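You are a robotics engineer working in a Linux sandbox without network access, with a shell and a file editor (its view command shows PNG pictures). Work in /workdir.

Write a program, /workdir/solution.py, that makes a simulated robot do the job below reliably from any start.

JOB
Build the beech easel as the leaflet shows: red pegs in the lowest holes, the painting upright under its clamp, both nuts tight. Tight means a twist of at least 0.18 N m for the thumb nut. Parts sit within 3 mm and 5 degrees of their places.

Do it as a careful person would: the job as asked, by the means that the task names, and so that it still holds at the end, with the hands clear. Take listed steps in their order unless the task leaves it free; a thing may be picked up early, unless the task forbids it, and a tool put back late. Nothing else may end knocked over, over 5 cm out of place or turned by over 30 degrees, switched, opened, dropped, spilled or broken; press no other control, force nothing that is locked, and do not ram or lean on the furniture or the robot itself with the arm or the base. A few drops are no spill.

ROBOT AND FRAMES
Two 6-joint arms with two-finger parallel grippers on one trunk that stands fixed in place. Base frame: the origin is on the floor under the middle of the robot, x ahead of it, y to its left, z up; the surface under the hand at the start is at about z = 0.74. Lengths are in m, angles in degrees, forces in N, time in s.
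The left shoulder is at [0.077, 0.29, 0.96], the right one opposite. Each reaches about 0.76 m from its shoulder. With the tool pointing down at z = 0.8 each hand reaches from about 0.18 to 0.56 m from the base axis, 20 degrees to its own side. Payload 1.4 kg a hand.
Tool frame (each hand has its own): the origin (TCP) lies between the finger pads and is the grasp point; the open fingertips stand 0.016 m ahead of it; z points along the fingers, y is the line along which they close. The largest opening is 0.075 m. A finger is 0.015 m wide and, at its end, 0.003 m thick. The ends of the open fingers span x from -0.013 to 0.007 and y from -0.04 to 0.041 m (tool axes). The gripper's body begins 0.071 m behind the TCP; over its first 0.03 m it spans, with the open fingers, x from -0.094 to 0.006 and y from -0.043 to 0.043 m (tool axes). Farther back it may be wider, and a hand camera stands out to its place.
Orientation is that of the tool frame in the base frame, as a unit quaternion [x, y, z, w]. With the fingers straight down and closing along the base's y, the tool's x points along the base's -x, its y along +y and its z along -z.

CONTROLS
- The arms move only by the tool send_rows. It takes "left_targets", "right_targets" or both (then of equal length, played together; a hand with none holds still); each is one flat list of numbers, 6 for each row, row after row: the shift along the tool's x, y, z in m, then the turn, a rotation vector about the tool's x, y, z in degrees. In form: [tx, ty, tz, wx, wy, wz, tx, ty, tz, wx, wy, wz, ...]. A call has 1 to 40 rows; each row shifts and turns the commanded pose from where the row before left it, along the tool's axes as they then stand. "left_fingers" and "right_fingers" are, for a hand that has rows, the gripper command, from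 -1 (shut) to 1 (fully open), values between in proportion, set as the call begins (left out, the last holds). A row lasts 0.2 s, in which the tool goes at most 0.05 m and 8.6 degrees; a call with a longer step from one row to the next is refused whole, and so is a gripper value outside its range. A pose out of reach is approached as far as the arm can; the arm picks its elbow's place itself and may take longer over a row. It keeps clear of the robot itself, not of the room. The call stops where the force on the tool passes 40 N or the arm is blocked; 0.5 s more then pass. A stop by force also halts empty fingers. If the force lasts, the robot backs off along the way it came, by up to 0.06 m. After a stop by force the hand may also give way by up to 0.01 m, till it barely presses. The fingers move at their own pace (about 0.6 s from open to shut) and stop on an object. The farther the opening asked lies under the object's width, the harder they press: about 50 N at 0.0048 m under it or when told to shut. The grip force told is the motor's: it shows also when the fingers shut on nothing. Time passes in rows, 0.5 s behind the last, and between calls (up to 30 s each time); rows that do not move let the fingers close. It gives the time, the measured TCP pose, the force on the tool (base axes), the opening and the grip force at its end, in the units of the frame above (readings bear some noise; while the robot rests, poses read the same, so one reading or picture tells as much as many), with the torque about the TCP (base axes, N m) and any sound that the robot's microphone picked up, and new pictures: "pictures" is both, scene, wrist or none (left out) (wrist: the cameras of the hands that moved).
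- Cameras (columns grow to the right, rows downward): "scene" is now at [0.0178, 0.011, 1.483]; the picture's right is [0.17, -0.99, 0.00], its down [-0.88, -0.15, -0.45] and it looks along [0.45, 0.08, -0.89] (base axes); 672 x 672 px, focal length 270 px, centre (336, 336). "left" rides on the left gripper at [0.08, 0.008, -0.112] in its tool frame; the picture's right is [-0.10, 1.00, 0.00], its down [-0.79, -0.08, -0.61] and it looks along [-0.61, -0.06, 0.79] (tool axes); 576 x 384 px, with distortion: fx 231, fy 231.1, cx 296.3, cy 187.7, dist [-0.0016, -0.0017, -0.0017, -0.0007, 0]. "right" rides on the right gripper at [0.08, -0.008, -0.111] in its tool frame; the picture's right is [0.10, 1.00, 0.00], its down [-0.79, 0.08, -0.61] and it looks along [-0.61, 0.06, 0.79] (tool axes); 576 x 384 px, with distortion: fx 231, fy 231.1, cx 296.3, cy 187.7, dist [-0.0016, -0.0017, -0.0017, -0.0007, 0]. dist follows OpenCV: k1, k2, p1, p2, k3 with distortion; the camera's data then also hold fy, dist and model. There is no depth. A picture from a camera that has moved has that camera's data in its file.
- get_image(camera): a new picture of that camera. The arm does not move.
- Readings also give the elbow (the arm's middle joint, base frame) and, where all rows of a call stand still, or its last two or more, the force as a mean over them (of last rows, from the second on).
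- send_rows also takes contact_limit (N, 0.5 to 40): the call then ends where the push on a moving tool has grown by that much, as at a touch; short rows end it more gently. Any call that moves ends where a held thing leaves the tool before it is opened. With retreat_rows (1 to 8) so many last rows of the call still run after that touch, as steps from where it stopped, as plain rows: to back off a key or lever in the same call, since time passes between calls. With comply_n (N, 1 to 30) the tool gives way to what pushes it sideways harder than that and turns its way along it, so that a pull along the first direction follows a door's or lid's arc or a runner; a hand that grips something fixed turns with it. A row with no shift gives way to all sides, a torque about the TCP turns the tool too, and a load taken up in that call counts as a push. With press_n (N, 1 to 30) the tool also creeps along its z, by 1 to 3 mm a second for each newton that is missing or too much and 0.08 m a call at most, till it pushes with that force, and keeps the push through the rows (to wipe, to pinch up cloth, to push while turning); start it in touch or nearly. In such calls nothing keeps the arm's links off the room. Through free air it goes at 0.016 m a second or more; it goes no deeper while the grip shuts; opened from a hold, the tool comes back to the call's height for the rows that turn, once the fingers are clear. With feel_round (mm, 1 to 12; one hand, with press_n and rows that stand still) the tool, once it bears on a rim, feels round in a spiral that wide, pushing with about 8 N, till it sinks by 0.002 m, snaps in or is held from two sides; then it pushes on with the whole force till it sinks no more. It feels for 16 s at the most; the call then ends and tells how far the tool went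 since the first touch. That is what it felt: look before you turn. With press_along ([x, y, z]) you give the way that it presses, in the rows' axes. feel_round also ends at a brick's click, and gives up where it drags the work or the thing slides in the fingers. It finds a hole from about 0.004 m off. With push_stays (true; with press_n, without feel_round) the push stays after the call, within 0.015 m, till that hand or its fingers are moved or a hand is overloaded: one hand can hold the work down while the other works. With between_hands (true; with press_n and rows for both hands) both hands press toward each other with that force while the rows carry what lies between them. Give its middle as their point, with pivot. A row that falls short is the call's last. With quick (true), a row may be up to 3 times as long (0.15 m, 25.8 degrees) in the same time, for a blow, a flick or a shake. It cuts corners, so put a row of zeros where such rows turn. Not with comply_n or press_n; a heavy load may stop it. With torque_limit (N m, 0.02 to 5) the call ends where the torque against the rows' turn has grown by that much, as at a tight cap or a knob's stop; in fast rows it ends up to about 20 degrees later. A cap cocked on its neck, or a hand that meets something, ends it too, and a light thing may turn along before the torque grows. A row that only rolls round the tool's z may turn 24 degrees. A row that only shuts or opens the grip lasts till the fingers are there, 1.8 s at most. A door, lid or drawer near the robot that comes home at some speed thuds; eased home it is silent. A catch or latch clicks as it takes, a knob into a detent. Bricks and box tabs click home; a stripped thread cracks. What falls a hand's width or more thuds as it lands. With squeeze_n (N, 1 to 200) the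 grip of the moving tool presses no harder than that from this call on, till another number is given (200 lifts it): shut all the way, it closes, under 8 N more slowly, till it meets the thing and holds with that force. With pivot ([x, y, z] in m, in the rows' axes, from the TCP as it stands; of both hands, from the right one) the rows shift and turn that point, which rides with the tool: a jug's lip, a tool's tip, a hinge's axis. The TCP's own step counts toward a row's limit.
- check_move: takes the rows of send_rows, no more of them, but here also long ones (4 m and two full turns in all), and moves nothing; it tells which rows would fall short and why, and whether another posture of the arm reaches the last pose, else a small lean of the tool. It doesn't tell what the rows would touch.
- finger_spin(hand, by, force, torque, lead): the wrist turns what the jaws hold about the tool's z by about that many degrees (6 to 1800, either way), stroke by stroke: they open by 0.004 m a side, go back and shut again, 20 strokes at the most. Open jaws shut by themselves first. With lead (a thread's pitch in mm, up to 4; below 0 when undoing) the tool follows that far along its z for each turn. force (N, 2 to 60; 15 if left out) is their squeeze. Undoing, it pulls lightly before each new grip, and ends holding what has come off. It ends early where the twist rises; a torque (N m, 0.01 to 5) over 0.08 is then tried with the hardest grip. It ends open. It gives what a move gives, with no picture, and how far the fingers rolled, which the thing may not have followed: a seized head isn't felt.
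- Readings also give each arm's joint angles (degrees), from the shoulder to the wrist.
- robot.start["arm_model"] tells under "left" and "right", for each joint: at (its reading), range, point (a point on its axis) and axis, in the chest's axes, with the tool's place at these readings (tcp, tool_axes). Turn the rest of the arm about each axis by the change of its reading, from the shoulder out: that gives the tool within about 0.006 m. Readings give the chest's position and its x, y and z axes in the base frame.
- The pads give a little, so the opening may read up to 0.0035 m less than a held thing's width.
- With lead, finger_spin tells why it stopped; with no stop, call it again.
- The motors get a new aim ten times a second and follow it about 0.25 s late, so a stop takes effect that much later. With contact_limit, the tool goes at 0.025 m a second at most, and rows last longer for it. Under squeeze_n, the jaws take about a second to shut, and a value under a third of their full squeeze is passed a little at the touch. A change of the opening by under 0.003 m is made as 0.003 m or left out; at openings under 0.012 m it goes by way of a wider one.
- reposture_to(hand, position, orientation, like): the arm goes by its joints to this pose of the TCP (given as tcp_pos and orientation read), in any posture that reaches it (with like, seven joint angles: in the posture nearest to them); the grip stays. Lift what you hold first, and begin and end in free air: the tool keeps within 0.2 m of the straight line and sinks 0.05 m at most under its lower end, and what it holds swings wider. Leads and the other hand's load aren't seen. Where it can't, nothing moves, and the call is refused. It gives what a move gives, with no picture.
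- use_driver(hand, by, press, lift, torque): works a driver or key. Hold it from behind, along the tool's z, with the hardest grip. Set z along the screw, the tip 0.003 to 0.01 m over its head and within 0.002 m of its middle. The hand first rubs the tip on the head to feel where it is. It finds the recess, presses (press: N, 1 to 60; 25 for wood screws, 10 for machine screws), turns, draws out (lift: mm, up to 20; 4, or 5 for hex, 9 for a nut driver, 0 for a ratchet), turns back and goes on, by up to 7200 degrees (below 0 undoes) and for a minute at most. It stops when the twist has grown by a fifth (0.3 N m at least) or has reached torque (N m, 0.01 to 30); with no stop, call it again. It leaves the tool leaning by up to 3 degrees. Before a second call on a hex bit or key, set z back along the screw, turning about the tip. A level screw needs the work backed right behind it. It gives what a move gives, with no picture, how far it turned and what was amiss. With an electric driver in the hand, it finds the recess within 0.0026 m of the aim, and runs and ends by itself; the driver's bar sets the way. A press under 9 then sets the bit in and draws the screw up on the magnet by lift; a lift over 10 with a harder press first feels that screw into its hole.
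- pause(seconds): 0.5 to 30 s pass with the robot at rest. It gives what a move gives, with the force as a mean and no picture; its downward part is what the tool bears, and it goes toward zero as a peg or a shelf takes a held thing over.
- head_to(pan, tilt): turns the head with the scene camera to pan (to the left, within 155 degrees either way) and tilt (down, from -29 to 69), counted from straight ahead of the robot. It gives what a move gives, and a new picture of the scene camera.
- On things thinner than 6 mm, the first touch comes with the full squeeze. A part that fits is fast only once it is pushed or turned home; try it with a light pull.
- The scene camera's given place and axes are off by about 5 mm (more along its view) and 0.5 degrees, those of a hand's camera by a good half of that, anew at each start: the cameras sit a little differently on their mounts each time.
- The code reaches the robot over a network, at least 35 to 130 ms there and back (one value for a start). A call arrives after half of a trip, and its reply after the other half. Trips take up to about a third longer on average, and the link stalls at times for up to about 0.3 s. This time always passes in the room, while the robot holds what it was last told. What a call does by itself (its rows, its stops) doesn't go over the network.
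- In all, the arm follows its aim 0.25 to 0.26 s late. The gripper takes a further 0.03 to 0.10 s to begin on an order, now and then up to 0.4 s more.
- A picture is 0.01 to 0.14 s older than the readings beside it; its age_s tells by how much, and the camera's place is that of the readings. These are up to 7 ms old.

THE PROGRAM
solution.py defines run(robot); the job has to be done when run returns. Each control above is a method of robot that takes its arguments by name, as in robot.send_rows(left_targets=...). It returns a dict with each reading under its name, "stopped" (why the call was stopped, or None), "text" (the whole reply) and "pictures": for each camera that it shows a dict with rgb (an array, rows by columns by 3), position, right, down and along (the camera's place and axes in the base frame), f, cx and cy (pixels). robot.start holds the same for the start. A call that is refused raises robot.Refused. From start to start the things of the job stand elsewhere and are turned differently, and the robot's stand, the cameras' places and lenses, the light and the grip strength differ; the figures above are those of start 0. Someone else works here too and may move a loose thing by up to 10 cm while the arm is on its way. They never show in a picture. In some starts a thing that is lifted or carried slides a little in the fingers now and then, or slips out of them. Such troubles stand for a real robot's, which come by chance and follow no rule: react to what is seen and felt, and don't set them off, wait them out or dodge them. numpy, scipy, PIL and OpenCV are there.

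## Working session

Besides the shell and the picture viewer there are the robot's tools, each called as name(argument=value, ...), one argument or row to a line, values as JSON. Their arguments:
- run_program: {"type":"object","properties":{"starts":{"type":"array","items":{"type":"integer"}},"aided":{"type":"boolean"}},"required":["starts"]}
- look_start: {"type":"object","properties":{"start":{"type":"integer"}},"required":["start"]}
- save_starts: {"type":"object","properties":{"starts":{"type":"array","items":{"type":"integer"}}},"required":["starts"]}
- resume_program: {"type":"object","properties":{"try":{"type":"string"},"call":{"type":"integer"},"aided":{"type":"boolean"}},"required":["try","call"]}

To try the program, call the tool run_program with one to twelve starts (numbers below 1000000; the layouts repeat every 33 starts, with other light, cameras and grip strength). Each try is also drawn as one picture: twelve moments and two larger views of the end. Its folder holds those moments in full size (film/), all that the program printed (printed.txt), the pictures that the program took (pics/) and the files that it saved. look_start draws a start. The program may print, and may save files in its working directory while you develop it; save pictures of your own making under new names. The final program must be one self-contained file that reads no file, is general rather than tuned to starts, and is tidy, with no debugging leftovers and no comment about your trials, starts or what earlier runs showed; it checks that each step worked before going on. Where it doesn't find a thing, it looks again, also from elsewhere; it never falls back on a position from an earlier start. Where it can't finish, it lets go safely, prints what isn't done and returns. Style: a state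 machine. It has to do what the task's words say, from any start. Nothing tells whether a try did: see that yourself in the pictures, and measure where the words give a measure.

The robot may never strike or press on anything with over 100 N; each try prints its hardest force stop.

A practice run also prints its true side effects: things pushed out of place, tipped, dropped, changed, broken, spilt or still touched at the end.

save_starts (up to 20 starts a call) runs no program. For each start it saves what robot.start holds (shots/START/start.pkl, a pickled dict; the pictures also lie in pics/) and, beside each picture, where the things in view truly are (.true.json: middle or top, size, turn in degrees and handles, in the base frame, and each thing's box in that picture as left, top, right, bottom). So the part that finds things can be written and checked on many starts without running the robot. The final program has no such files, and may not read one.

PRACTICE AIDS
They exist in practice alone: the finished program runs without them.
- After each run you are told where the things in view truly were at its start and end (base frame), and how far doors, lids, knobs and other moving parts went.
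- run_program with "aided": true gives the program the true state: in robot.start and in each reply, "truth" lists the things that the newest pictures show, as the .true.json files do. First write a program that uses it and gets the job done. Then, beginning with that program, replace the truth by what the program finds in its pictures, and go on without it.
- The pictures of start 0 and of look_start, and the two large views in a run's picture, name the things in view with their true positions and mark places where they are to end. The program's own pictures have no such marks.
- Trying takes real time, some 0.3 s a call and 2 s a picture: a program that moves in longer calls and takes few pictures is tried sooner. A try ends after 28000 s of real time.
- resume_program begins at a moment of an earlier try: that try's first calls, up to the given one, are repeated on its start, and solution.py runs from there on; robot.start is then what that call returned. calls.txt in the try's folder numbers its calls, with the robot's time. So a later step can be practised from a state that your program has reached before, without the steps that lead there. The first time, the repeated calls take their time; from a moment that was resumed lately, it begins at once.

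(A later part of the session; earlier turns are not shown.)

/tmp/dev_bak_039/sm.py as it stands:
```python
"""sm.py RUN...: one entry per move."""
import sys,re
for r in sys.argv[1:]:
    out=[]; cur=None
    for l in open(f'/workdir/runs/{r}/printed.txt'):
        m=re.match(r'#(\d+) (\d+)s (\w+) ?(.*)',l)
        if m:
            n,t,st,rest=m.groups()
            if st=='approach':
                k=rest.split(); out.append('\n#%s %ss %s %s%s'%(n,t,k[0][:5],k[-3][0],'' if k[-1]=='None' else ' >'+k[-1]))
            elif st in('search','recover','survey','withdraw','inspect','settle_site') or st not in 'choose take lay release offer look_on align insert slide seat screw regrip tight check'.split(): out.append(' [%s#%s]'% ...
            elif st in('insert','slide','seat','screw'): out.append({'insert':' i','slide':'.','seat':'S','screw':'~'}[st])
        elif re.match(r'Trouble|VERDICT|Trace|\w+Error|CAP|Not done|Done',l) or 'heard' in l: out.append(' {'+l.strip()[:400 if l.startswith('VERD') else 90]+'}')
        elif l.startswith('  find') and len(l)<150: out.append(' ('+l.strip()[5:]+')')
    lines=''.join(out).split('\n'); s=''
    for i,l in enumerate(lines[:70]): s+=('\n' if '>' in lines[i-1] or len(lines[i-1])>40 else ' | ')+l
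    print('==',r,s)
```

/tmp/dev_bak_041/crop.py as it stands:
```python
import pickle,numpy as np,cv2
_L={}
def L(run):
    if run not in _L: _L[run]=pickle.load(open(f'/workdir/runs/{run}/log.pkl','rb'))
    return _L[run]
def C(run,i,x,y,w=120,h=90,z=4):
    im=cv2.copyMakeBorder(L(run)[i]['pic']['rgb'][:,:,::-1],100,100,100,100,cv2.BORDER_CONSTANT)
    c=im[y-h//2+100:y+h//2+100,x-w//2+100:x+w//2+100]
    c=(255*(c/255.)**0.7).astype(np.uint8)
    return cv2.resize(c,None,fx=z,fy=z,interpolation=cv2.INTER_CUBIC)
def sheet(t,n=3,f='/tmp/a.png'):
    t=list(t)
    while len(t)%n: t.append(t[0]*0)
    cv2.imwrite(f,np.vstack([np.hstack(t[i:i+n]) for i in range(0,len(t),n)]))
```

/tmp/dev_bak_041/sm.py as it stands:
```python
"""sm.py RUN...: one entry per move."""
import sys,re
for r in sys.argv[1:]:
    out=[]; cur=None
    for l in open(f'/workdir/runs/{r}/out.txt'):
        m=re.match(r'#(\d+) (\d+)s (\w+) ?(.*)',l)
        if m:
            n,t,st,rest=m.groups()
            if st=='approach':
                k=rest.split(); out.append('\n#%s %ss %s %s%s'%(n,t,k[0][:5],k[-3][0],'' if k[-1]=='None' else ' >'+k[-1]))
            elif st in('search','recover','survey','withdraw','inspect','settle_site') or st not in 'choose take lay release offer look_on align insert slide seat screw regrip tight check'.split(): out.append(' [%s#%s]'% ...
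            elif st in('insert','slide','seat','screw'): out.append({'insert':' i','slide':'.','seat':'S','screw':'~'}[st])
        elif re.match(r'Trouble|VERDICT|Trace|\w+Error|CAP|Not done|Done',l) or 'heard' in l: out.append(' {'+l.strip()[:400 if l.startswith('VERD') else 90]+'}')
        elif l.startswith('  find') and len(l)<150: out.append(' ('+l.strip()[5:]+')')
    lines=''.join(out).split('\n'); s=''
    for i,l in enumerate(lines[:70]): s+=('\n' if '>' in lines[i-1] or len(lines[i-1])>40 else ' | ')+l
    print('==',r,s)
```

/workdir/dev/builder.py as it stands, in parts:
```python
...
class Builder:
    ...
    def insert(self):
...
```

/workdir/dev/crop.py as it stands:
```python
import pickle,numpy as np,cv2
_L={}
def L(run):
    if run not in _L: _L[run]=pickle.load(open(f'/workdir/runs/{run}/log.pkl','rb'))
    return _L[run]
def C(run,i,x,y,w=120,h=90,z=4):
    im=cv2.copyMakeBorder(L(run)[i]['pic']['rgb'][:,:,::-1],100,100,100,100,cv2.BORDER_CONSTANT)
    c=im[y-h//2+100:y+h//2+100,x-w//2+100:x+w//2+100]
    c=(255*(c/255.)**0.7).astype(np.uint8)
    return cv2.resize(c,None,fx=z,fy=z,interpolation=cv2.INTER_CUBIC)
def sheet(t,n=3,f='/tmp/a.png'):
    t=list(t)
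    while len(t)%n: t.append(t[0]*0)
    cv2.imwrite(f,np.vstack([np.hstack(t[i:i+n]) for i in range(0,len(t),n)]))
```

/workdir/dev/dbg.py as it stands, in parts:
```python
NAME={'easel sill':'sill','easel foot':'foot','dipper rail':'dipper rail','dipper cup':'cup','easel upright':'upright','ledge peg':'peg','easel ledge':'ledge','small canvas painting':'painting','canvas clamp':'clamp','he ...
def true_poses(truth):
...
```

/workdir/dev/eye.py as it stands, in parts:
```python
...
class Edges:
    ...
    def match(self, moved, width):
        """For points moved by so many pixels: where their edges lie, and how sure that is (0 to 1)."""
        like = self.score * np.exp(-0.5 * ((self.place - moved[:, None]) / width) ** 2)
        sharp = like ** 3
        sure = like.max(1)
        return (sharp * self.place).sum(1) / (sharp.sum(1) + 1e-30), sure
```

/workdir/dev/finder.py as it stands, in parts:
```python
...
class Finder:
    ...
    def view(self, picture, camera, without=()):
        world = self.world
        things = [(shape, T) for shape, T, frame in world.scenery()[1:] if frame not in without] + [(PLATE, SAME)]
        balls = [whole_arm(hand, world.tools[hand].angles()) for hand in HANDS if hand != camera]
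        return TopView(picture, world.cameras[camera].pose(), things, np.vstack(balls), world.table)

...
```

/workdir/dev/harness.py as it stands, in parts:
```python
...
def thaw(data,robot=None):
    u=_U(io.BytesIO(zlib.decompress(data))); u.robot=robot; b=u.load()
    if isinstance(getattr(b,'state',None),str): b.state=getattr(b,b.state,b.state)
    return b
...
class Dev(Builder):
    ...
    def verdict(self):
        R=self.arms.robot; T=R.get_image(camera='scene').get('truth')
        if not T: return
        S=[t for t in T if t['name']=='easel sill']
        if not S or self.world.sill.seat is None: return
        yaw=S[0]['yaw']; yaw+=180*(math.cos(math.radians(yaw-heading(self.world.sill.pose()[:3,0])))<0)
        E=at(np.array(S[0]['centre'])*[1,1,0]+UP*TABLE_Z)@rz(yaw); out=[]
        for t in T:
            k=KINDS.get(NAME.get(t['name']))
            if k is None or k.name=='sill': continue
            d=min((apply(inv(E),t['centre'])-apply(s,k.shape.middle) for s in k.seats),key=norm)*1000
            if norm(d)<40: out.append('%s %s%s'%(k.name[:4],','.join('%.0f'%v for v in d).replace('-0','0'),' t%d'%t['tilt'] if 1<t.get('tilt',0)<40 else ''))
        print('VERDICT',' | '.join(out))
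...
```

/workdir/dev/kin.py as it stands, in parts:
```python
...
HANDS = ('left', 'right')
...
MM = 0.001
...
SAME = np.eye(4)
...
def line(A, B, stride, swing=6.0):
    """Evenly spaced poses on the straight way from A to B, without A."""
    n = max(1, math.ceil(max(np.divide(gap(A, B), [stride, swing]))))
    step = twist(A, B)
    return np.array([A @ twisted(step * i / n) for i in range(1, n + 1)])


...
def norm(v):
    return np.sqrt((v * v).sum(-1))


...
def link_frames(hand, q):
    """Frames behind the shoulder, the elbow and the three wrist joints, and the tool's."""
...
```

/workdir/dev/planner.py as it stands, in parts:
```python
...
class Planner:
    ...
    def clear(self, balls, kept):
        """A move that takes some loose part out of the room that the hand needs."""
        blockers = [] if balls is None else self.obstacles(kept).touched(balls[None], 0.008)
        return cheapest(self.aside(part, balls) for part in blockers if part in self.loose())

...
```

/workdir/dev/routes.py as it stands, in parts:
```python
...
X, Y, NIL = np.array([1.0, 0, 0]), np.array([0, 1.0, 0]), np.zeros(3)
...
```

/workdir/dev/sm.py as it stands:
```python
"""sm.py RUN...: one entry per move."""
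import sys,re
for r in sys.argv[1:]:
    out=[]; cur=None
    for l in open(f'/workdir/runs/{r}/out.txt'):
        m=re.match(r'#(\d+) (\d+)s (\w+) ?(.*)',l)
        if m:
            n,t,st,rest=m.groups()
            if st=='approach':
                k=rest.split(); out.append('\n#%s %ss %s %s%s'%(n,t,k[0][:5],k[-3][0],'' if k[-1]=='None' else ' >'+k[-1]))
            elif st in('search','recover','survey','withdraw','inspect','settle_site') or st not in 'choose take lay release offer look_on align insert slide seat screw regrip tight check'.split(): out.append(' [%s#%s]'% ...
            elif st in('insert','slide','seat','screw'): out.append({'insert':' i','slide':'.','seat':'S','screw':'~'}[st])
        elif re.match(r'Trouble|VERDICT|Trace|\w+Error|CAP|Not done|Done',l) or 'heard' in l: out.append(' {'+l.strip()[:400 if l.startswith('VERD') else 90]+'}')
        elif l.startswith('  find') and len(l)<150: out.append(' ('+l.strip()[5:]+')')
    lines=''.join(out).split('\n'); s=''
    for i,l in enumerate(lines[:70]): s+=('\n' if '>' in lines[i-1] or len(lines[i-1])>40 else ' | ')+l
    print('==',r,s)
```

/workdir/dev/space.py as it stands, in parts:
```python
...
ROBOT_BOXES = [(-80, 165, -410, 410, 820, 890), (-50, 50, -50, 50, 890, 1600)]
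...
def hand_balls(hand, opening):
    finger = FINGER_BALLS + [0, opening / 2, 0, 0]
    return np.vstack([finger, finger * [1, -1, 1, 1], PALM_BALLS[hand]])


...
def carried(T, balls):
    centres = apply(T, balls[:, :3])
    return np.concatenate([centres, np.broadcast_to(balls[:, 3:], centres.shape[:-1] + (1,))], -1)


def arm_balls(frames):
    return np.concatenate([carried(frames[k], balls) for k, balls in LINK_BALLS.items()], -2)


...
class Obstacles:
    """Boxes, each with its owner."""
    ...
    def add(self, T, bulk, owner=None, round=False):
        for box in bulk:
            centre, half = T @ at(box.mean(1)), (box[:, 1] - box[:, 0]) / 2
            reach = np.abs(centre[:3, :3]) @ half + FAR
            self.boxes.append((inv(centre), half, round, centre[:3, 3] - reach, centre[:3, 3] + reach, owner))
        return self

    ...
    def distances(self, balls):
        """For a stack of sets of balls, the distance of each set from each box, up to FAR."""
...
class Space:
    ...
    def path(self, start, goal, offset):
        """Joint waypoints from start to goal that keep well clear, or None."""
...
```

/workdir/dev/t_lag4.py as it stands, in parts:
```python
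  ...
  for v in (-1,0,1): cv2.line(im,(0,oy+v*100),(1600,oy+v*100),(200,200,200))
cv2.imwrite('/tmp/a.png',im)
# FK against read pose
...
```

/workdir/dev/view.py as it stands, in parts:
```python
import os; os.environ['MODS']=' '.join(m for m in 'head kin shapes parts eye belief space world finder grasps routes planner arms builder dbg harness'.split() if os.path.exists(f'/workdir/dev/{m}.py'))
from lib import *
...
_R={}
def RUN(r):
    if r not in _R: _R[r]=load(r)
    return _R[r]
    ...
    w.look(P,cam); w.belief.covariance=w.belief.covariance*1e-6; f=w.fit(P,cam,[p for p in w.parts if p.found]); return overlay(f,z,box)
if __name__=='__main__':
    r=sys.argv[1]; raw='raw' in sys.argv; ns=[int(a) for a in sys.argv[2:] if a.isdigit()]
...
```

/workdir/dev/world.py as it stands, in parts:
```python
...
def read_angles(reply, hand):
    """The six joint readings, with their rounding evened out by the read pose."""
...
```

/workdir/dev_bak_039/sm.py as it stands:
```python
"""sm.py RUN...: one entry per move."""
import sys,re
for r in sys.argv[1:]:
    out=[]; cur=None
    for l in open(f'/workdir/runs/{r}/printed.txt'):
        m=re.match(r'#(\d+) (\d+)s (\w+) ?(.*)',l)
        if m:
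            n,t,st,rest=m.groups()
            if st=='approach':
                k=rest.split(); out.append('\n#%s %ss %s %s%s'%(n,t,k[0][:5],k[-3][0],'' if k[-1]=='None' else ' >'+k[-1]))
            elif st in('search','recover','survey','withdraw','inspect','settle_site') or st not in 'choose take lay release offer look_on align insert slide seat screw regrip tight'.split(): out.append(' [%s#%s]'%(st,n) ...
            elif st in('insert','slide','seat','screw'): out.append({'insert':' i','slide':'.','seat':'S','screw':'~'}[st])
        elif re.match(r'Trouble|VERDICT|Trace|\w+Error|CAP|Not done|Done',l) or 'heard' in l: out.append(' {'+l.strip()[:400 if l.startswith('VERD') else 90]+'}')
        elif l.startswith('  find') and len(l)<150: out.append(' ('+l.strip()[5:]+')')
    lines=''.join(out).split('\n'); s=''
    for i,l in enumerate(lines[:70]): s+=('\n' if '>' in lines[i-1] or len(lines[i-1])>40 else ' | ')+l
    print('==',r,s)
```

```bash
cd /workdir; sed -n 313,342p runs/044_start0/out.txt | cut -c1-170; sed -n 360,392p runs/044_start0/out.txt | cut -c1-170; cat > /tmp/t.py <<'EOF'
import sys; sys.path.insert(0,'/workdir/dev')
from view import *
import view
for r in sys.argv[1:]:
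    print(r); last={}
    L=RUN(r)['looks']
    for n,cam,st,pic,truth in L:
        if not truth: continue
        S=[t for t in truth if t['name']=='easel upright' and t['centre'][2]>0.85]
        s=[t for t in truth if t['name']=='easel sill']
        if not S: continue
        if s: yaw=s[0]['yaw']
        for t in truth:
            if t['name']=='ledge peg' and 0.78<t['centre'][2]<0.795:
                u=min(S,key=lambda u:norm(np.subtract(u['centre'],t['centre'])[:2])); d=np.subtract(t['centre'],u['centre'])*1000
                if norm(d[:2])>40: continue
                key=int(u['centre'][1]>np.mean([x['centre'][1] for x in S])) if len(S)>1 else None
                if key is None: continue
                v=(round(norm(d[:2])),round(t['centre'][2]*1000-790),t.get('tilt'))
                if key not in last or abs(v[0]-last[key][0])>1 or abs(v[1]-last[key][1])>1:
                    b=thaw(st); print('   #%d'%n,b.state if isinstance(b.state,str) else getattr(b.state,'__name__',''),b.move and b.move.part.kind.name,'peg',key,v); last[key]=v
    view._R.clear()
EOF
python3 /tmp/t.py 044_start0 044_start20 044_start15 044_start21 044_start23 044_start19
```

```text
#309 765s offer peg right seat 0
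  look#311 peg:0.68 err [ 0.1 -0.9 -0.1] sill [ 3. -1.  0.]
#311 777s look_on peg right seat 0
  eye2#313 peg:0.80 err [-0.7 -0.5 -0.1] sill [ 3. -2.  0.]
#313 791s align peg right seat 0
  look#315 peg:0.72 pain:0.36 err [-1.3 -0.  -0.5] sill [ 3. -1.  0.]
  eye2#316 peg:0.77 err [-1.9  0.2 -0.4] sill [ 3. -1.  0.]
#316 795s insert peg right seat 0
   #317 r0 0 -24 -3.3 / -24 0 0  at -0.4 -24.8 -3.2 / -23 -0.4 0.2  F -0 0 0
  look#318 peg:0.75 pain:0.36 err [-1.3 -0.4  0.1] sill [ 3. -1.  0.]
  eye2#319 peg:0.71 err [-1.3 -0.3  0.1] sill [ 3. -1.  0.]
   #321 r0 0 -24 -3.3 / -24 0 0  at -0.2 -25 -3.1 / -22.9 -0.4 -0.2  F 0 1 -1
   #322 r0 0 -19 -3.3 / -24 0 0  at -0.2 -19.6 -2.7 / -21.6 -0.6 0.1  F -0 0 -0
   #323 r0 0 -17.3 -1 / -24 0 0  at -0.2 -19.3 -1.6 / -21.3 -1 -0.1  F -0 -1 -1
   #324 r0 0 -16.3 1.2 / -24 0 0  at -0.2 -17.2 -0.1 / -20.7 -1.7 -0.1  F -0 -1 -1
   #325 r0 0 -14.5 1.2 / -13.2 0 0  at -1.5 -17.3 -0.1 / -13.6 0.3 -0.1  F 0 -1 -1
   #326 r0 0 -11.5 0.5 / -2.4 0 0  at -0.4 -13.8 -0.2 / -2.5 0.5 0.1  F -0 -2 -0
  look#327 peg:0.76 err [-0.6 -0.3  0.5] sill [ 3. -1.  0.]
  eye2#328 peg:0.84 err [-0.7 -0.3  0.5] sill [ 3. -1.  0.]
   #328 r0 SEEN h=15.2  at 0.1 -15 0 / -2.5 0.4 0.2  F 1 -1 -0
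#328 816s slide peg right seat 0
#328 816s seat peg right seat 0
  look#329 peg:0.61 err [-0.3 -0.6  0.2] sill [ 2. -2.  0.]
  eye2#330  err [-0.3 -0.6  0.1] sill [ 3. -2.  0.]
   #330 r0 SEEN h=0.1  at 0.2 -0.1 0.8 / 0.6 0.1 1.1  F 0 1 -1
#330 819s release peg right seat 0
  look#333 peg:0.51 err [-0.8  1.4 -0.1] sill [ 3. -2.  0.]
#333 825s check peg right seat 0
  eye2#334 peg:0.78 err [-0.4  0.8 -0.4] sill [ 3. -2.  0.]
#334 825s choose 
#355 889s offer peg left seat 1
  look#356 peg:0.63 err [-1.9 -1.9 -0.4] sill [ 3. -2.  0.]
#356 895s look_on peg left seat 1
  eye2#357 peg:0.82 err [ 0.2 -1.  -0. ] sill [ 2. -2.  0.]
#357 904s align peg left seat 1
  look#359 peg:0.37 peg:0.67 err [-0.8 -1.   0.2] sill [ 2. -2.  0.]
  eye2#360 peg:0.82 err [-0.6 -0.8  0.4] sill [ 2. -2.  0.]
#360 907s insert peg left seat 1
   #364 r0 0 -24 -3.3 / -24 0 0  at -0.6 -26.1 -2 / -23 1.4 -0.6  F -0 -0 -0
  look#365 peg:0.82 err [-0.4 -0.8 -0. ] sill [ 2. -2.  0.]
  eye2#366 peg:0.81 err [-0.3 -0.7  0. ] sill [ 2. -2.  0.]
   #367 r0 0 -24 -3.3 / -24 0 0  at -0.1 -24.9 -3.1 / -23.3 1.1 -1.3  F -1 0 1
   #368 r0 0 -19 -3.3 / -24 0 0  at 0.4 -19.6 -2.8 / -20.9 0.8 -0.4  F -0 -0 1
   #369 r0 0 -17.3 -1 / -24 0 0  at -0.2 -19.3 -1.9 / -20.7 1 -0.2  F -0 0 -1
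   #370 r0 0 -16.3 1.2 / -24 0 0  at -0 -18.3 0.4 / -20 2 -0.1  F -1 0 -1
   #371 r0 0 -14.5 1.2 / -13.2 0 0  at -0.4 -15.7 1.1 / -13.4 0.1 0.2  F -0 3 -0
   #372 r0 0 -11.5 0.5 / -2.4 0 0  at -0.3 -10.8 1.5 / -2.2 0.5 0.1  F -0 2 0
  look#373 peg:0.69 err [-1.  -1.8 -0.4] sill [ 2. -1.  0.]
  eye2#374 peg:0.87 err [-0.9 -1.7 -0.2] sill [ 2. -1.  0.]
   #374 r0 SEEN h=10.8  at 0.2 -10.6 -0.3 / -2.1 0.4 -0.4  F -0 1 -0
#374 932s slide peg left seat 1
#374 932s seat peg left seat 1
  look#375 peg:0.61 err [-0.6 -0.2  0.5] sill [ 3. -2.  0.]
  eye2#376 peg:0.61 err [-0.7 -0.2  0.5] sill [ 3. -2.  0.]
   #376 r0 SEEN h=-0.6  at 3.9 0.6 1.9 / 0.5 0.2 -0.5  F -0 -2 0
#376 935s release peg left seat 1
  look#379 peg:0.72 err [-0.9 -0.  -0.3] sill [ 3. -2.  0.]
#379 942s check peg left seat 1
  eye2#380 peg:0.74 err [-0.9 -0.4 -0.3] sill [ 3. -1.  0.]
#380 942s choose 
#381 952s approach ledge right seat None
  look#382 ledg:0.85 err [-3.9 -1.7  0.3] sill [ 3. -1.  0.]
  look#383 ledg:0.82 err [-3.9 -1.7  0.3] sill [ 3. -1.  0.]
044_start0
   #327 insert peg peg 0 (26, 2, 94)
   #329 seat peg peg 0 (11, 1, 91)
   #359 align peg peg 1 (37, 2, 115)
   #373 insert peg peg 1 (19, 1, 93)
   #375 seat peg peg 1 (12, 0, 91)
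   #379 release peg peg 1 (9, 0, 87)
   #426 insert ledge peg 0 (9, 0, 87)
   #483 insert painting peg 1 (11, 0, 88)
   #519 insert clamp peg 1 (9, 0, 87)
   #561 insert head rail peg 0 (11, -1, 87)
   #605 regrip nut peg 1 (11, -1, 86)
   #674 regrip nut peg 0 (13, -1, 86)
   #698 regrip nut peg 1 (13, -1, 85)
   #708 release nut peg 0 (15, -1, 86)
   #842 regrip nut peg 1 (19, -2, 83)
   #848 regrip nut peg 1 (21, -2, 82)
   #868 regrip nut peg 1 (23, -3, 79)
   #897 offer cup peg 0 (25, -4, 76)
   #897 offer cup peg 1 (25, -4, 76)
044_start20
   #353 insert peg peg 0 (26, 2, 96)
   #355 seat peg peg 0 (12, 0, 92)
   #359 release peg peg 0 (9, 0, 87)
   #384 align peg peg 1 (36, 3, 116)
   #400 insert peg peg 1 (18, 1, 93)
   #402 seat peg peg 1 (11, 0, 91)
   #406 release peg peg 1 (9, 0, 87)
   #901 offer cup peg 1 (17, -1, 83)
   #903 look_on cup peg 0 (15, -1, 84)
   #913 seat cup peg 0 (17, -1, 84)
   #913 seat cup peg 1 (19, -1, 83)
   #921 release cup peg 1 (21, -2, 82)
044_start15
   #374 insert peg peg 0 (25, 2, 94)
   #376 seat peg peg 0 (11, 0, 91)
   #405 align peg peg 1 (35, 4, 115)
   #418 insert peg peg 1 (19, 1, 94)
   #420 seat peg peg 1 (11, 0, 91)
   #424 release peg peg 1 (9, 0, 87)
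   #509 slide ledge peg 0 (9, 0, 87)
   #809 approach nut peg 0 (14, -1, 86)
   #943 offer cup peg 0 (22, -3, 80)
   #957 seat cup peg 0 (24, -3, 77)
044_start21
   #348 insert peg peg 1 (24, 2, 94)
   #350 seat peg peg 1 (11, 0, 91)
   #354 release peg peg 1 (9, 0, 87)
   #380 align peg peg 0 (36, 3, 115)
   #395 insert peg peg 0 (19, 1, 94)
   #397 seat peg peg 0 (11, 0, 91)
   #401 release peg peg 0 (9, 0, 88)
   #486 insert painting peg 0 (13, 0, 88)
   #492 insert painting peg 0 (11, 0, 87)
   #517 insert painting peg 1 (11, 0, 87)
   #568 slide clamp peg 1 (9, 0, 87)
   #570 seat clamp peg 1 (7, 0, 85)
   #570 seat clamp peg 0 (9, -1, 85)
   #574 release clamp peg 1 (9, 0, 87)
   #574 release clamp peg 0 (11, -1, 86)
   #638 regrip nut peg 0 (13, -1, 86)
   #694 regrip nut peg 0 (15, -1, 85)
   #735 regrip nut peg 0 (17, -1, 84)
   #756 regrip nut peg 0 (19, -1, 83)
   #777 regrip nut peg 0 (22, -2, 81)
   #792 release nut peg 0 (24, -3, 78)
   #889 regrip nut peg 0 (26, -4, 75)
044_start23
   #387 align peg peg 0 (37, 4, 115)
   #400 insert peg peg 0 (26, 2, 95)
   #402 seat peg peg 0 (12, 1, 92)
   #406 release peg peg 0 (10, 0, 87)
   #430 align peg peg 1 (36, 0, 115)
   #445 insert peg peg 1 (20, 1, 93)
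   #447 seat peg peg 1 (11, 0, 90)
   #451 release peg peg 1 (9, 0, 87)
   #504 slide ledge peg 0 (12, 0, 89)
   #508 slide ledge peg 0 (9, 0, 88)
   #524 seat ledge peg 1 (7, -1, 84)
   #528 release ledge peg 1 (10, 0, 87)
   #536 seat ledge peg 1 (8, -1, 85)
   #540 release ledge peg 1 (10, 0, 87)
   #824 approach nut peg 0 (14, -1, 85)
   #981 regrip nut peg 1 (25, -4, 75)
   #1053 approach cup peg 0 (26, -4, 76)
044_start19
   #485 insert peg peg 1 (21, 1, 92)
   #487 seat peg peg 1 (13, 1, 90)
```

```bash
cd /workdir; cat > dev/t_peg.py <<'EOF'
from view import *
import view,re
from PIL import Image,ImageDraw
im=Image.new('RGB',(1300,190*len(sys.argv[1:])),'white'); D=ImageDraw.Draw(im)
for row,r in enumerate(sys.argv[1:]):
    y0=190*row+170; D.text((2,y0-165),r,fill='black')
    for v in (0,3,6,9,12,15): D.line([(0,y0-9*v),(1300,y0-9*v)],fill=(220,220,220))
    marks=[(int(m[1]),int(m[2]),m[3],m[4]) for l in open(f'/workdir/runs/{r}/out.txt') for m in [re.match(r'#(\d+) (\d+)s (\w+) ?(\w*)',l)] if m]
    t0=[t for n,t,s,k in marks if k=='peg'][0]; X=lambda t:(t-t0)*0.7
    for n,t,s,k in marks:
        if s in('release','screw') and t>t0: D.line([(X(t),y0+3),(X(t),y0+(12 if s=='release' else 6))],fill='black'); 
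        if s=='release' and t>t0: D.text((X(t),y0+8),k[:3],fill='black')
    tt=0
    for n,name,kw,rep in RUN(r)['log']:
        tt=rep.get('time_s',tt); truth=rep.get('truth')
        if not truth: continue
        S=[t for t in truth if t['name']=='easel upright' and t['centre'][2]>0.85]
        for t in truth:
            if t['name']=='ledge peg' and 0.78<t['centre'][2]<0.795 and len(S)==2:
                u=min(S,key=lambda u:norm(np.subtract(u['centre'],t['centre'])[:2])); d=norm(np.subtract(t['centre'],u['centre'])[:2])*1000-9
                c='red' if u['centre'][1]>np.mean([x['centre'][1] for x in S]) else 'blue'
                if d<18: D.ellipse([X(tt)-2,y0-9*d-2,X(tt)+2,y0-9*d+2],fill=c)
    view._R.clear()
im.save('/tmp/a.png')
EOF
cd dev; python3 t_peg.py 044_start0 044_start20 044_start15 044_start21 044_start23 044_start22 044_start5
```

```text
(no output)
```

View /tmp/a.png

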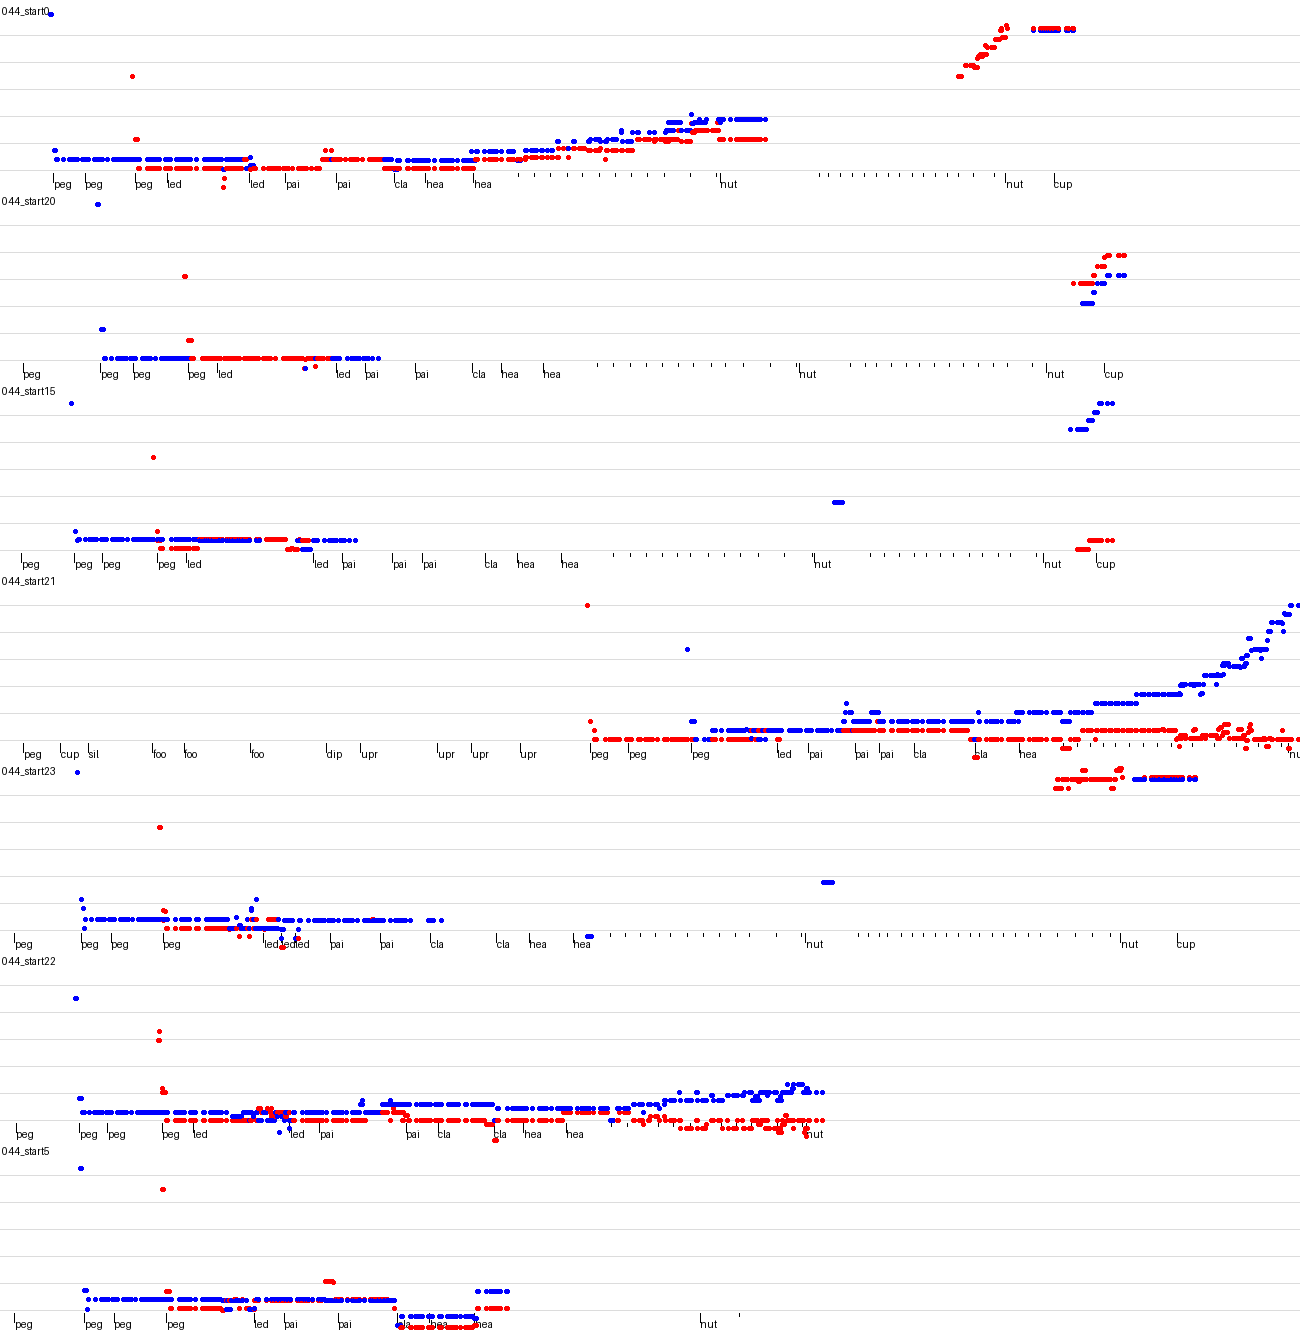

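```bash
cd /workdir; python3 dev/sm.py 044_start4 | cut -c1-400 | tail -12; grep -n -B3 -A1 "out of reach" runs/044_start4/out.txt | cut -c1-330 | head -30; for s in 18 22; do echo == $s; grep -B3 "^Trouble.*out of reach" runs/044_start$s/out.txt | cut -c1-400; done
```

```text
== 044_start4 
 [survey#0] (scene foot:0.98@[ 0.45 -0.24] up[0 0 1] upri:0.92@[0.49 0.12] up[ 0 -1  0] peg:0.97@[0.38 0.04] up[0 0 1] nut:0.97@[ 0.32 -0.38] up[0 0 1]) [settle_site#5]
#5 13s foot r | #16 68s dippe r | #28 108s clamp r [search#41] (scene foot:0.95@[ 0.43 -0.47] up[0 0 1])
#43 158s cup r | #55 196s sill r >0
#67 225s foot r >0 i i.S
#111 324s foot r >1 i i i i {Trouble: the right arm stopped: out of reach.} [recover#169] [let_go#172] {Trouble: the right arm stopped: out of reach.} [recover#175] {Trouble: the right arm stopped: out of reach.} [recover#178] {Trouble: the right arm stopped: out of reach.} [recover#181] {Trouble: the right arm stopped: out of reach.} [recover#184] {Trouble: the right arm stopped: out of reach.} {
156-  eye2#166 foot:0.47 err [ 1.2 -1.2 -0.6] sill [-14.  -4.   1.]
157-#166 430s insert foot right seat 1
158-   #168 r0 0 4.5 19.9 / -8 0 0  at -0.7 2.6 19.7 / -9.2 1.3 -0.4  F -1 1 -1
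159:  #169 right hand out of reach, approached as far as the arm can: row 4 (row 4: the arm would meet the robot's body; short by 0.003 m and 0.0 degrees)
160:Trouble: the right arm stopped: out of reach.
161-#169 438s recover foot right seat 1
162-#172 449s let_go foot right seat 1
163-#172 449s release foot right seat 1
164:  #175 right hand out of reach, approached as far as the arm can: row 1 (row 1: the arm would meet the robot's body; short by 0.008 m and 1.0 degrees)
165:Trouble: the right arm stopped: out of reach.
166-#175 452s recover foot right seat 1
167:  #178 right hand out of reach, approached as far as the arm can: row 1 (row 1: the arm would meet the robot's body; short by 0.014 m and 1.0 degrees)
168:Trouble: the right arm stopped: out of reach.
169-#178 455s recover foot right seat 1
170:  #181 right hand out of reach, approached as far as the arm can: row 1 (row 1: the arm would meet the robot's body; short by 0.018 m and 1.0 degrees)
171:Trouble: the right arm stopped: out of reach.
172-#181 458s recover foot right seat 1
173:  #184 right hand out of reach, approached as far as the arm can: row 1 (row 1: the arm would meet the robot's body; short by 0.015 m and 1.0 degrees)
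174:Trouble: the right arm stopped: out of reach.
175-#184 461s recover foot right seat 1
176:  #187 right hand out of reach, approached as far as the arm can: row 1 (row 1: the arm would meet the robot's body; short by 0.017 m and 1.0 degrees)
177:Trouble: the right arm stopped: out of reach.
178-WALL 924 cpu 84 {'call': 439, 'pic': 339}
== 18
#93 281s insert foot left seat 1
   #95 r0 -4.5 6 33.3 / -9 8 0  at -1.8 7.7 33.1 / -9.9 6.7 -0.2  F 0 1 -1
  #96 left hand out of reach, approached as far as the arm can: row 1 (row 1: the arm would meet the robot's body; short by 0.005 m and 0.0 degrees)
Trouble: the left arm stopped: out of reach.
--
#116 352s insert foot left seat 1
   #117 r0 -4.5 6 33.3 / -9 8 0  at -4.7 6.4 34.5 / -8.2 8.1 -0.1  F -0 -0 -1
  #118 left hand out of reach, approached as far as the arm can: row 5 (row 5: the arm would meet the robot's body; short by 0.004 m and 0.0 degrees)
Trouble: the left arm stopped: out of reach.
--
#190 550s insert foot right seat 1
   #192 r0 0 4.5 19.9 / -8 0 0  at 2.2 3.5 21.1 / -9.3 1.8 -0.3  F 0 -1 3
  #193 right hand out of reach, approached as far as the arm can: row 4 (row 4: the arm would meet the robot's body; short by 0.003 m and 0.0 degrees)
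Trouble: the right arm stopped: out of reach.
== 22
#40 145s choose 
#40 145s approach dipper rail right seat None
  #41 right hand out of reach, approached as far as the arm can: row 11 (row 11: the arm would meet the robot's body; short by 0.01 m and 1.0 degrees)
Trouble: the right arm stopped: out of reach.
```

```bash
cd /workdir; cat dev/kin.py | sed -n 75,155p; cat dev/space.py
```

```text
def gap(A, B):
    """Distance and angle between two poses."""
    cos = ((A[..., :3, :3] * B[..., :3, :3]).sum((-1, -2)) - 1) / 2
    return norm(A[..., :3, 3] - B[..., :3, 3]), np.degrees(np.arccos(np.clip(cos, -1, 1)))


def line(A, B, stride, swing=6.0):
    """Evenly spaced poses on the straight way from A to B, without A."""
    n = max(1, math.ceil(max(np.divide(gap(A, B), [stride, swing]))))
    step = twist(A, B)
    return np.array([A @ twisted(step * i / n) for i in range(1, n + 1)])


def about(point, T):
    """The motion T done about a point rather than about the origin."""
    return at(point) @ T @ at(np.negative(point))


def norm(v):
    return np.sqrt((v * v).sum(-1))


def unit(v):
    return v / (norm(v)[..., None] + 1e-12)


def heading(v):
    return np.degrees(np.arctan2(v[..., 1], v[..., 0]))


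def link_frames(hand, q):
    """Frames behind the shoulder, the elbow and the three wrist joints, and the tool's."""
    s = SIDE[hand]
    T = at(SHOULDER[hand]) @ rz(-s * q[..., 0])
    frames = []
    for offset, joint in (((0.02, 0, 0), ry(q[..., 1])), ((0, 0, 0.264), ry(q[..., 2])),
                          ((-0.06, 0, 0.245), ry(q[..., 3])), ((0, 0, 0.074), rx(-s * q[..., 4])),
                          ((0, 0, 0), ry(q[..., 5])), ((0.044, -0.1663 * s, 0), rx(90 * s))):
        joint[..., :3, 3] = offset
        T = T @ joint
        frames.append(T)
    return frames


def fk(hand, q):
    return link_frames(hand, q)[-1]


def ik(hand, T):
    """Joint angles for a tool pose; not a number where it is too far away."""
    s = SIDE[hand]
    wrist = T[..., :3, 3] - 0.044 * T[..., :3, 0] - 0.1663 * T[..., :3, 2] - SHOULDER[hand]
    azimuth = heading(wrist)
    M = rz(-azimuth) @ T @ rx(-90 * s)
    pitch = np.arctan2(-s * M[..., 0, 1], -s * M[..., 2, 1]) % (2 * math.pi)
    r, z = norm(wrist[..., :2]) - 0.02 - 0.074 * np.sin(pitch), wrist[..., 2] - 0.074 * np.cos(pitch)
    cos = (r * r + z * z - UPPER_ARM ** 2 - FOREARM ** 2) / (2 * UPPER_ARM * FOREARM)
    bend = np.arccos(np.where(np.abs(cos) <= 1, cos, np.nan))
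    shoulder = np.arctan2(r, z) - np.arctan2(FOREARM * np.sin(bend), UPPER_ARM + FOREARM * np.cos(bend))
    elbow = bend + FOREARM_BEND
    return np.degrees(np.stack([-s * np.radians(azimuth), shoulder, elbow, pitch - shoulder - elbow,
                                np.arccos(np.clip(M[..., 1, 1], -1, 1)),
                                np.arctan2(-s * M[..., 1, 0], s * M[..., 1, 2])], -1))


def joint_twists(hand, q):
    """What one radian of each joint does to the tool, as twists about the base's origin (6x6)."""
    s = SIDE[hand]
    F = link_frames(hand, q)
    axes = np.array([-s * UP, F[0][:3, 1], F[0][:3, 1], F[0][:3, 1], -s * F[2][:3, 0], F[4][:3, 1]])
    points = np.array([SHOULDER[hand]] + [F[i][:3, 3] for i in (0, 1, 2, 3, 3)])
    return np.vstack([np.cross(points, axes).T, axes.T])


def joint_margin(q):
    """How far the joints are from their stops, from a stretched elbow and from a folded wrist."""
    low, high = LIMITS[:, 0] + [60, 0, 6, 0, 12, 0], LIMITS[:, 1] - [60, 0, 0, 0, 12, 0]
    return np.nan_to_num(np.minimum(q - low, high - q).min(-1), nan=-99.0)


# ---------------------------------------------------------------- room to move
# The robot and what it carries are balls (x, y, z, radius); obstacles are boxes.

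FAR = 0.05
ROBOT_BOXES = [(-80, 165, -410, 410, 820, 890), (-50, 50, -50, 50, 890, 1600)]


def steps(a, b, stride):
    return np.linspace(a, b, max(2, math.ceil(abs(b - a) / stride) + 1))


def finger_balls():
    balls = []
    for z in np.r_[16, 11, 6, 0:-67:-7.3]:
        back, outside = [np.interp(-z, -FINGER_Z, side) for side in (FINGER_BACK, FINGER_OUTSIDE)]
        radius = float(np.clip(-z / 15, 0, 2))
        balls += [(x, y, z, radius) for x in steps(back, FINGER_FRONT, 9) for y in (0, outside)]
        balls += [(x, outside / 2, z, radius) for x in (back, FINGER_FRONT) if outside > 10]
    return np.array(balls) * MM


def palm_balls(hand):
    balls = [(x, y, -74, 13) for x in steps(-83, -5, 12) for y in steps(-32, 32, 12)]
    balls += [(-80, 0, -94, 20), (86, 8 * SIDE[hand], -119, 20)] + [(-44, 0, z, 33) for z in (-100, -122, -144, -166)]
    return np.array(balls + [(x, 8 * SIDE[hand], -125, 8) for x in steps(-15, 70, 9)]) * MM


FINGER_BALLS = finger_balls()
PALM_BALLS = {hand: palm_balls(hand) for hand in HANDS}
LINK_BALLS = {0: np.array([(0, 0, z, 0.042) for z in steps(0.1, 0.22, 0.04)] + [(0, 0, 0.264, 0.06)]),
              1: np.array([(-0.06, 0, z, 0.04) for z in steps(0.02, 0.245, 0.035)]),
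              2: np.array([(-0.06, 0, 0.074, 0.042), (-0.05, 0, 0.03, 0.036)])}


def hand_balls(hand, opening):
    finger = FINGER_BALLS + [0, opening / 2, 0, 0]
    return np.vstack([finger, finger * [1, -1, 1, 1], PALM_BALLS[hand]])


def part_balls(kind, stride=0.009):
    """Points along the edges of a part's bulk."""
    points = []
    for box in kind.bulk:
        for k in range(3):
            points += list(itertools.product(*[steps(*box[i], stride) if i == k else box[i] for i in range(3)]))
    return np.pad(np.array(points), ((0, 0), (0, 1)))


def carried(T, balls):
    centres = apply(T, balls[:, :3])
    return np.concatenate([centres, np.broadcast_to(balls[:, 3:], centres.shape[:-1] + (1,))], -1)


def arm_balls(frames):
    return np.concatenate([carried(frames[k], balls) for k, balls in LINK_BALLS.items()], -2)


def whole_arm(hand, q):
    frames = link_frames(hand, q)
    return np.vstack([carried(frames[-1], hand_balls(hand, FULL_OPENING)[::5]), arm_balls(frames)])


class Obstacles:
    """Boxes, each with its owner."""

    def __init__(self):
        self.boxes = []

    def add(self, T, bulk, owner=None, round=False):
        for box in bulk:
            centre, half = T @ at(box.mean(1)), (box[:, 1] - box[:, 0]) / 2
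            reach = np.abs(centre[:3, :3]) @ half + FAR
            self.boxes.append((inv(centre), half, round, centre[:3, 3] - reach, centre[:3, 3] + reach, owner))
        return self

    def add_part(self, kind, T, owner=None):
        return self.add(T, kind.bulk, owner, kind.round)

    def distances(self, balls):
        """For a stack of sets of balls, the distance of each set from each box, up to FAR."""
        result = np.full((len(balls), len(self.boxes)), FAR)
        columns = np.ascontiguousarray(np.moveaxis(balls, -1, 0), np.float32)
        low, high = (columns[:3] - columns[3]).min(2).T, (columns[:3] + columns[3]).max(2).T
        for k, (into, half, round, box_low, box_high, _) in enumerate(self.boxes):
            near = np.nonzero(((low < box_high) & (high > box_low)).all(1))[0]
            if len(near):
                some = columns[:, near].reshape(4, -1)
                p = np.abs(np.float32(into[:3, :3]) @ some[:3] + np.float32(into[:3, 3:]))
                if round:
                    p[0], p[1] = np.hypot(p[0], p[1]), 0
                p -= np.float32(half[:, None])
                inside = np.minimum(np.maximum(np.maximum(p[0], p[1]), p[2]), 0)
                outside = np.sqrt(np.square(np.maximum(p, 0)).sum(0))
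                result[near, k] = np.minimum((inside + outside - some[3]).reshape(len(near), -1).min(1), FAR)
        return result

    def clearance(self, balls):
        return self.distances(balls).min(1, initial=FAR)

    def touched(self, balls, margin):
        near = self.distances(balls).min(0) < margin
        return list(dict.fromkeys(box[-1] for box, hit in zip(self.boxes, near) if hit))


ROBOT = Obstacles().add(SAME, np.array(ROBOT_BOXES).reshape(-1, 3, 2) * MM + np.array([-0.008, 0.008]))


def over_table(balls, table_z=TABLE_Z):
    return (balls[..., 2] - balls[..., 3]).min(-1) - table_z


class Space:
    """How much room one arm has, with a given grip and load, among obstacles and beside the other arm."""

    def __init__(self, hand, opening, obstacles, load=None, other=None):
        self.hand, self.obstacles, self.other = hand, obstacles, other
        self.balls = hand_balls(hand, opening)
        if load is not None:
            self.balls = np.vstack([self.balls, load])

    def bodies(self, q):
        frames = link_frames(self.hand, q)
        return carried(frames[-1], self.balls), arm_balls(frames)

    def clearance(self, q, table_weight=1.0):
        if len(q) > 200:
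            return np.concatenate([self.clearance(q[i:i + 200], table_weight) for i in range(0, len(q), 200)])
        hand, arm = self.bodies(q)
        room = [over_table(hand) * table_weight] + [o.clearance(balls) for o in (self.obstacles, ROBOT) for balls in (hand, arm)]
        coarse = np.concatenate([hand[:, ::4], hand[:, 2 * len(FINGER_BALLS):][:, :len(PALM_BALLS[self.hand])], arm], 1)
        room.append(self.apart(coarse[:, :-arm.shape[1]], np.array([[*SHOULDER[self.hand], 0.09]])))
        if self.other is not None:
            room.append(self.apart(coarse, self.other) - 0.015)
        return np.min(room, 0)

    @staticmethod
    def apart(balls, others):
        square = (np.square(balls[..., :3]).sum(-1)[..., None] + np.square(others[:, :3]).sum(-1)
                  - 2 * balls[..., :3] @ others[:, :3].T)
        return (np.sqrt(np.maximum(square, 0)) - balls[..., 3:] - others[:, 3]).min((1, 2))

    def path(self, start, goal, offset):
        """Joint waypoints from start to goal that keep well clear, or None."""
        ends = np.array([start, goal])
        room_at_ends = np.minimum(self.clearance(ends), 0.03) - 0.002
        weight = np.array([1.3, 1.3, 1.0, 0.7, 0.6, 0.4])
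        low, high = np.maximum(ends.min(0) - 45, LIMITS[:, 0] + offset + [0, 0, 8, 3, 14, 3]), \
            np.minimum(ends.max(0) + 45, LIMITS[:, 1] + offset - [0, 0, 3, 3, 14, 3])
        random = np.random.default_rng(0)

        def free_share(a, b, wanted):
            share = np.linspace(0, 1, int(norm((b - a) * weight) / 2.0) + 2)[1:]
            q = a + (b - a) * share[:, None]
            needed = (room_at_ends + 0.0012 * np.maximum(norm((q[:, None] - ends) * weight) - 3, 0)).min(1)
            blocked = np.nonzero(self.clearance(q) < np.minimum(needed, wanted))[0]
            return 1.0 if not len(blocked) else 0.0 if blocked[0] < 2 else share[blocked[0] - 2]

        def extend(tree, target, wanted):
            nearest = min(tree, key=lambda way: norm((way[-1] - target) * weight))
            share = free_share(nearest[-1], target, wanted)
            if share > 0:
                tree.append(nearest + [nearest[-1] + (target - nearest[-1]) * share])
            return share

        def shorten(way, wanted):
            for _ in range(30 if len(way) > 2 else 0):
                i, j = sorted(random.integers(0, len(way) - 1, 2))
                a, b = [way[k] + (way[k + 1] - way[k]) * random.uniform() for k in (i, j)]
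                if i < j and free_share(a, b, wanted) == 1:
                    way = way[:i + 1] + [a, b] + way[j + 1:]
            kept = [0]
            while kept[-1] < len(way) - 1:
                kept.append(next((j for j in range(len(way) - 1, kept[-1] + 1, -1)
                                  if free_share(way[kept[-1]], way[j], wanted) == 1), kept[-1] + 1))
            return [way[k] for k in kept]

        for wanted, tries in ((0.028, 150), (0.014, 400)):
            trees = [[start]], [[goal]]
            if free_share(start, goal, wanted) == 1:
                return [start, goal]
            for n in range(tries):
                one, two = trees[n % 2], trees[1 - n % 2]
                target = random.uniform(low, high)
                if n % 4 < 2:
                    target = np.clip(one[random.integers(len(one))][-1] + random.normal(0, 12, 6), low, high)
                if extend(one, target, wanted) > 0 and extend(two, one[-1][-1], wanted) == 1:
                    return shorten(trees[0][-1] + trees[1][-1][-2::-1], wanted)
        return None
```

```bash
cd /workdir/dev; cat > /tmp/t.py <<'EOF'
import sys; sys.path.insert(0,'/workdir/dev')
from view import *
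import view,glob
BARE=Obstacles().add(SAME, np.array(ROBOT_BOXES).reshape(-1, 3, 2) * MM)
def near(hand,q,op):
    F=link_frames(hand,q); hb=hand_balls(hand,op); B=np.vstack([carried(F[-1],hb),arm_balls(F)])
    d=BARE.distances(B[:,None]).min(1); k=d.argmin()
    return d[k]*1000,(hb[k]*1000 if k<len(hb) else 'arm%d'%(k-len(hb))),B[k]
for r in ['044_start4','044_start18','044_start22','044_start15','044_start20']:
    L=RUN(r)['log']; print(r); low=[]
    for n,name,kw,rep in L:
        for hand in HANDS:
            if hand+'_targets' in kw:
                q=read_angles(rep,hand); d,l,B=near(hand,q,rep[hand+'_opening'])
                if "robot's body" in rep['text']: print('  #%d'%n,hand,'%.1f'%d,l,B,q.round(),rep[hand+'_opening'])
                else: low.append((round(d,1),n,l,B))
    for x in sorted(low,key=lambda x:x[0])[:40:8]: print('      ok',*x)
    view._R.clear()
EOF
python3 /tmp/t.py
```

```text
044_start4
  #169 right 0.9 [  86.   -8. -119.   20.] [ 0.18  -0.046  0.805  0.02 ] [ 56.  23. 135.  -6. 131.  53.] 0.0235
  #175 right 0.6 [  86.   -8. -119.   20.] [ 0.18  -0.046  0.806  0.02 ] [ 56.  23. 135.  -6. 131.  53.] 0.0385
  #178 right 0.7 [  86.   -8. -119.   20.] [ 0.18  -0.046  0.806  0.02 ] [ 56.  23. 135.  -5. 131.  53.] 0.0515
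  #181 right 0.8 [  86.   -8. -119.   20.] [ 0.18  -0.046  0.806  0.02 ] [ 56.  23. 135.  -6. 131.  53.] 0.0515
  #184 right 0.1 [  86.   -8. -119.   20.] [ 0.179 -0.045  0.806  0.02 ] [ 56.  23. 135.  -5. 131.  53.] 0.0515
  #187 right -0.2 [  86.   -8. -119.   20.] [ 0.179 -0.047  0.806  0.02 ] [ 56.  23. 135.  -5. 131.  53.] 0.0515
      ok -7.4 83 [  86.   -8. -119.   20.] [ 0.178 -0.156  0.865  0.02 ]
      ok -2.3 92 [  86.   -8. -119.   20.] [ 0.183 -0.172  0.86   0.02 ]
      ok 1.4 177 [  86.   -8. -119.   20.] [ 0.181 -0.047  0.805  0.02 ]
      ok 2.5 96 [  86.   -8. -119.   20.] [ 0.187 -0.173  0.856  0.02 ]
      ok 9.4 133 [  86.   -8. -119.   20.] [ 0.194 -0.039  0.84   0.02 ]
044_start18
  #96 left -18.0 [  86.    8. -119.   20.] [ 0.167 -0.053  0.871  0.02 ] [ 60.  35. 102.  18. 102.  51.] 0.0237
  #118 left -16.3 [  86.    8. -119.   20.] [ 0.126 -0.103  0.894  0.02 ] [ 65.  36.  99.  31. 101.  77.] 0.0237
  #193 right -26.0 [  86.   -8. -119.   20.] [ 0.123 -0.125  0.884  0.02 ] [ 54.  17. 133.  21.  99.  31.] 0.0235
      ok -28.5 832 [  86.   -8. -119.   20.] [ 0.157 -0.047  0.88   0.02 ]
      ok -23.4 189 [  86.   -8. -119.   20.] [ 0.13  -0.129  0.887  0.02 ]
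      ok -20.0 180 [  86.   -8. -119.   20.] [ 0.148 -0.116  0.89   0.02 ]
      ok -16.5 115 [  86.    8. -119.   20.] [ 0.127 -0.101  0.893  0.02 ]
      ok -14.0 170 [  86.   -8. -119.   20.] [ 0.164 -0.108  0.896  0.02 ]
044_start22
  #41 right 5.0 [  7.     41.175 -65.7     2.   ] [0.172 0.039 0.869 0.002] [ 65.  34. 100.  37.  87.  -8.] 0.0325
      ok -5.7 134 [  86.   -8. -119.   20.] [ 0.177 -0.198  0.898  0.02 ]
      ok -2.4 49 [ -5.  32. -74.  13.] [0.176 0.059 0.844 0.013]
      ok 0.1 141 [  86.   -8. -119.   20.] [ 0.185 -0.201  0.894  0.02 ]
      ok 4.1 155 [  86.   -8. -119.   20.] [ 0.189 -0.202  0.889  0.02 ]
      ok 7.4 84 [  86.   -8. -119.   20.] [ 0.192 -0.079  0.892  0.02 ]
044_start15
      ok -11.3 73 [  86.   -8. -119.   20.] [ 0.174 -0.171  0.889  0.02 ]
      ok -7.3 72 [  86.   -8. -119.   20.] [ 0.178 -0.162  0.891  0.02 ]
      ok 0.9 126 [  86.   -8. -119.   20.] [ 0.186 -0.057  0.889  0.02 ]
      ok 3.2 85 [  86.   -8. -119.   20.] [ 0.188 -0.185  0.881  0.02 ]
      ok 7.5 119 [  86.   -8. -119.   20.] [ 0.19  -0.053  0.902  0.02 ]
044_start20
      ok -6.8 73 [  86.   -8. -119.   20.] [ 0.178 -0.174  0.884  0.02 ]
      ok -2.5 78 [  86.   -8. -119.   20.] [ 0.183 -0.185  0.884  0.02 ]
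      ok 2.3 84 [  86.   -8. -119.   20.] [ 0.187 -0.187  0.88   0.02 ]
      ok 18.6 89 [  86.   -8. -119.   20.] [ 0.204 -0.189  0.878  0.02 ]
      ok 20.3 325 [-91.957  47.025 -65.7     2.   ] [0.187 0.19  0.892 0.002]
```

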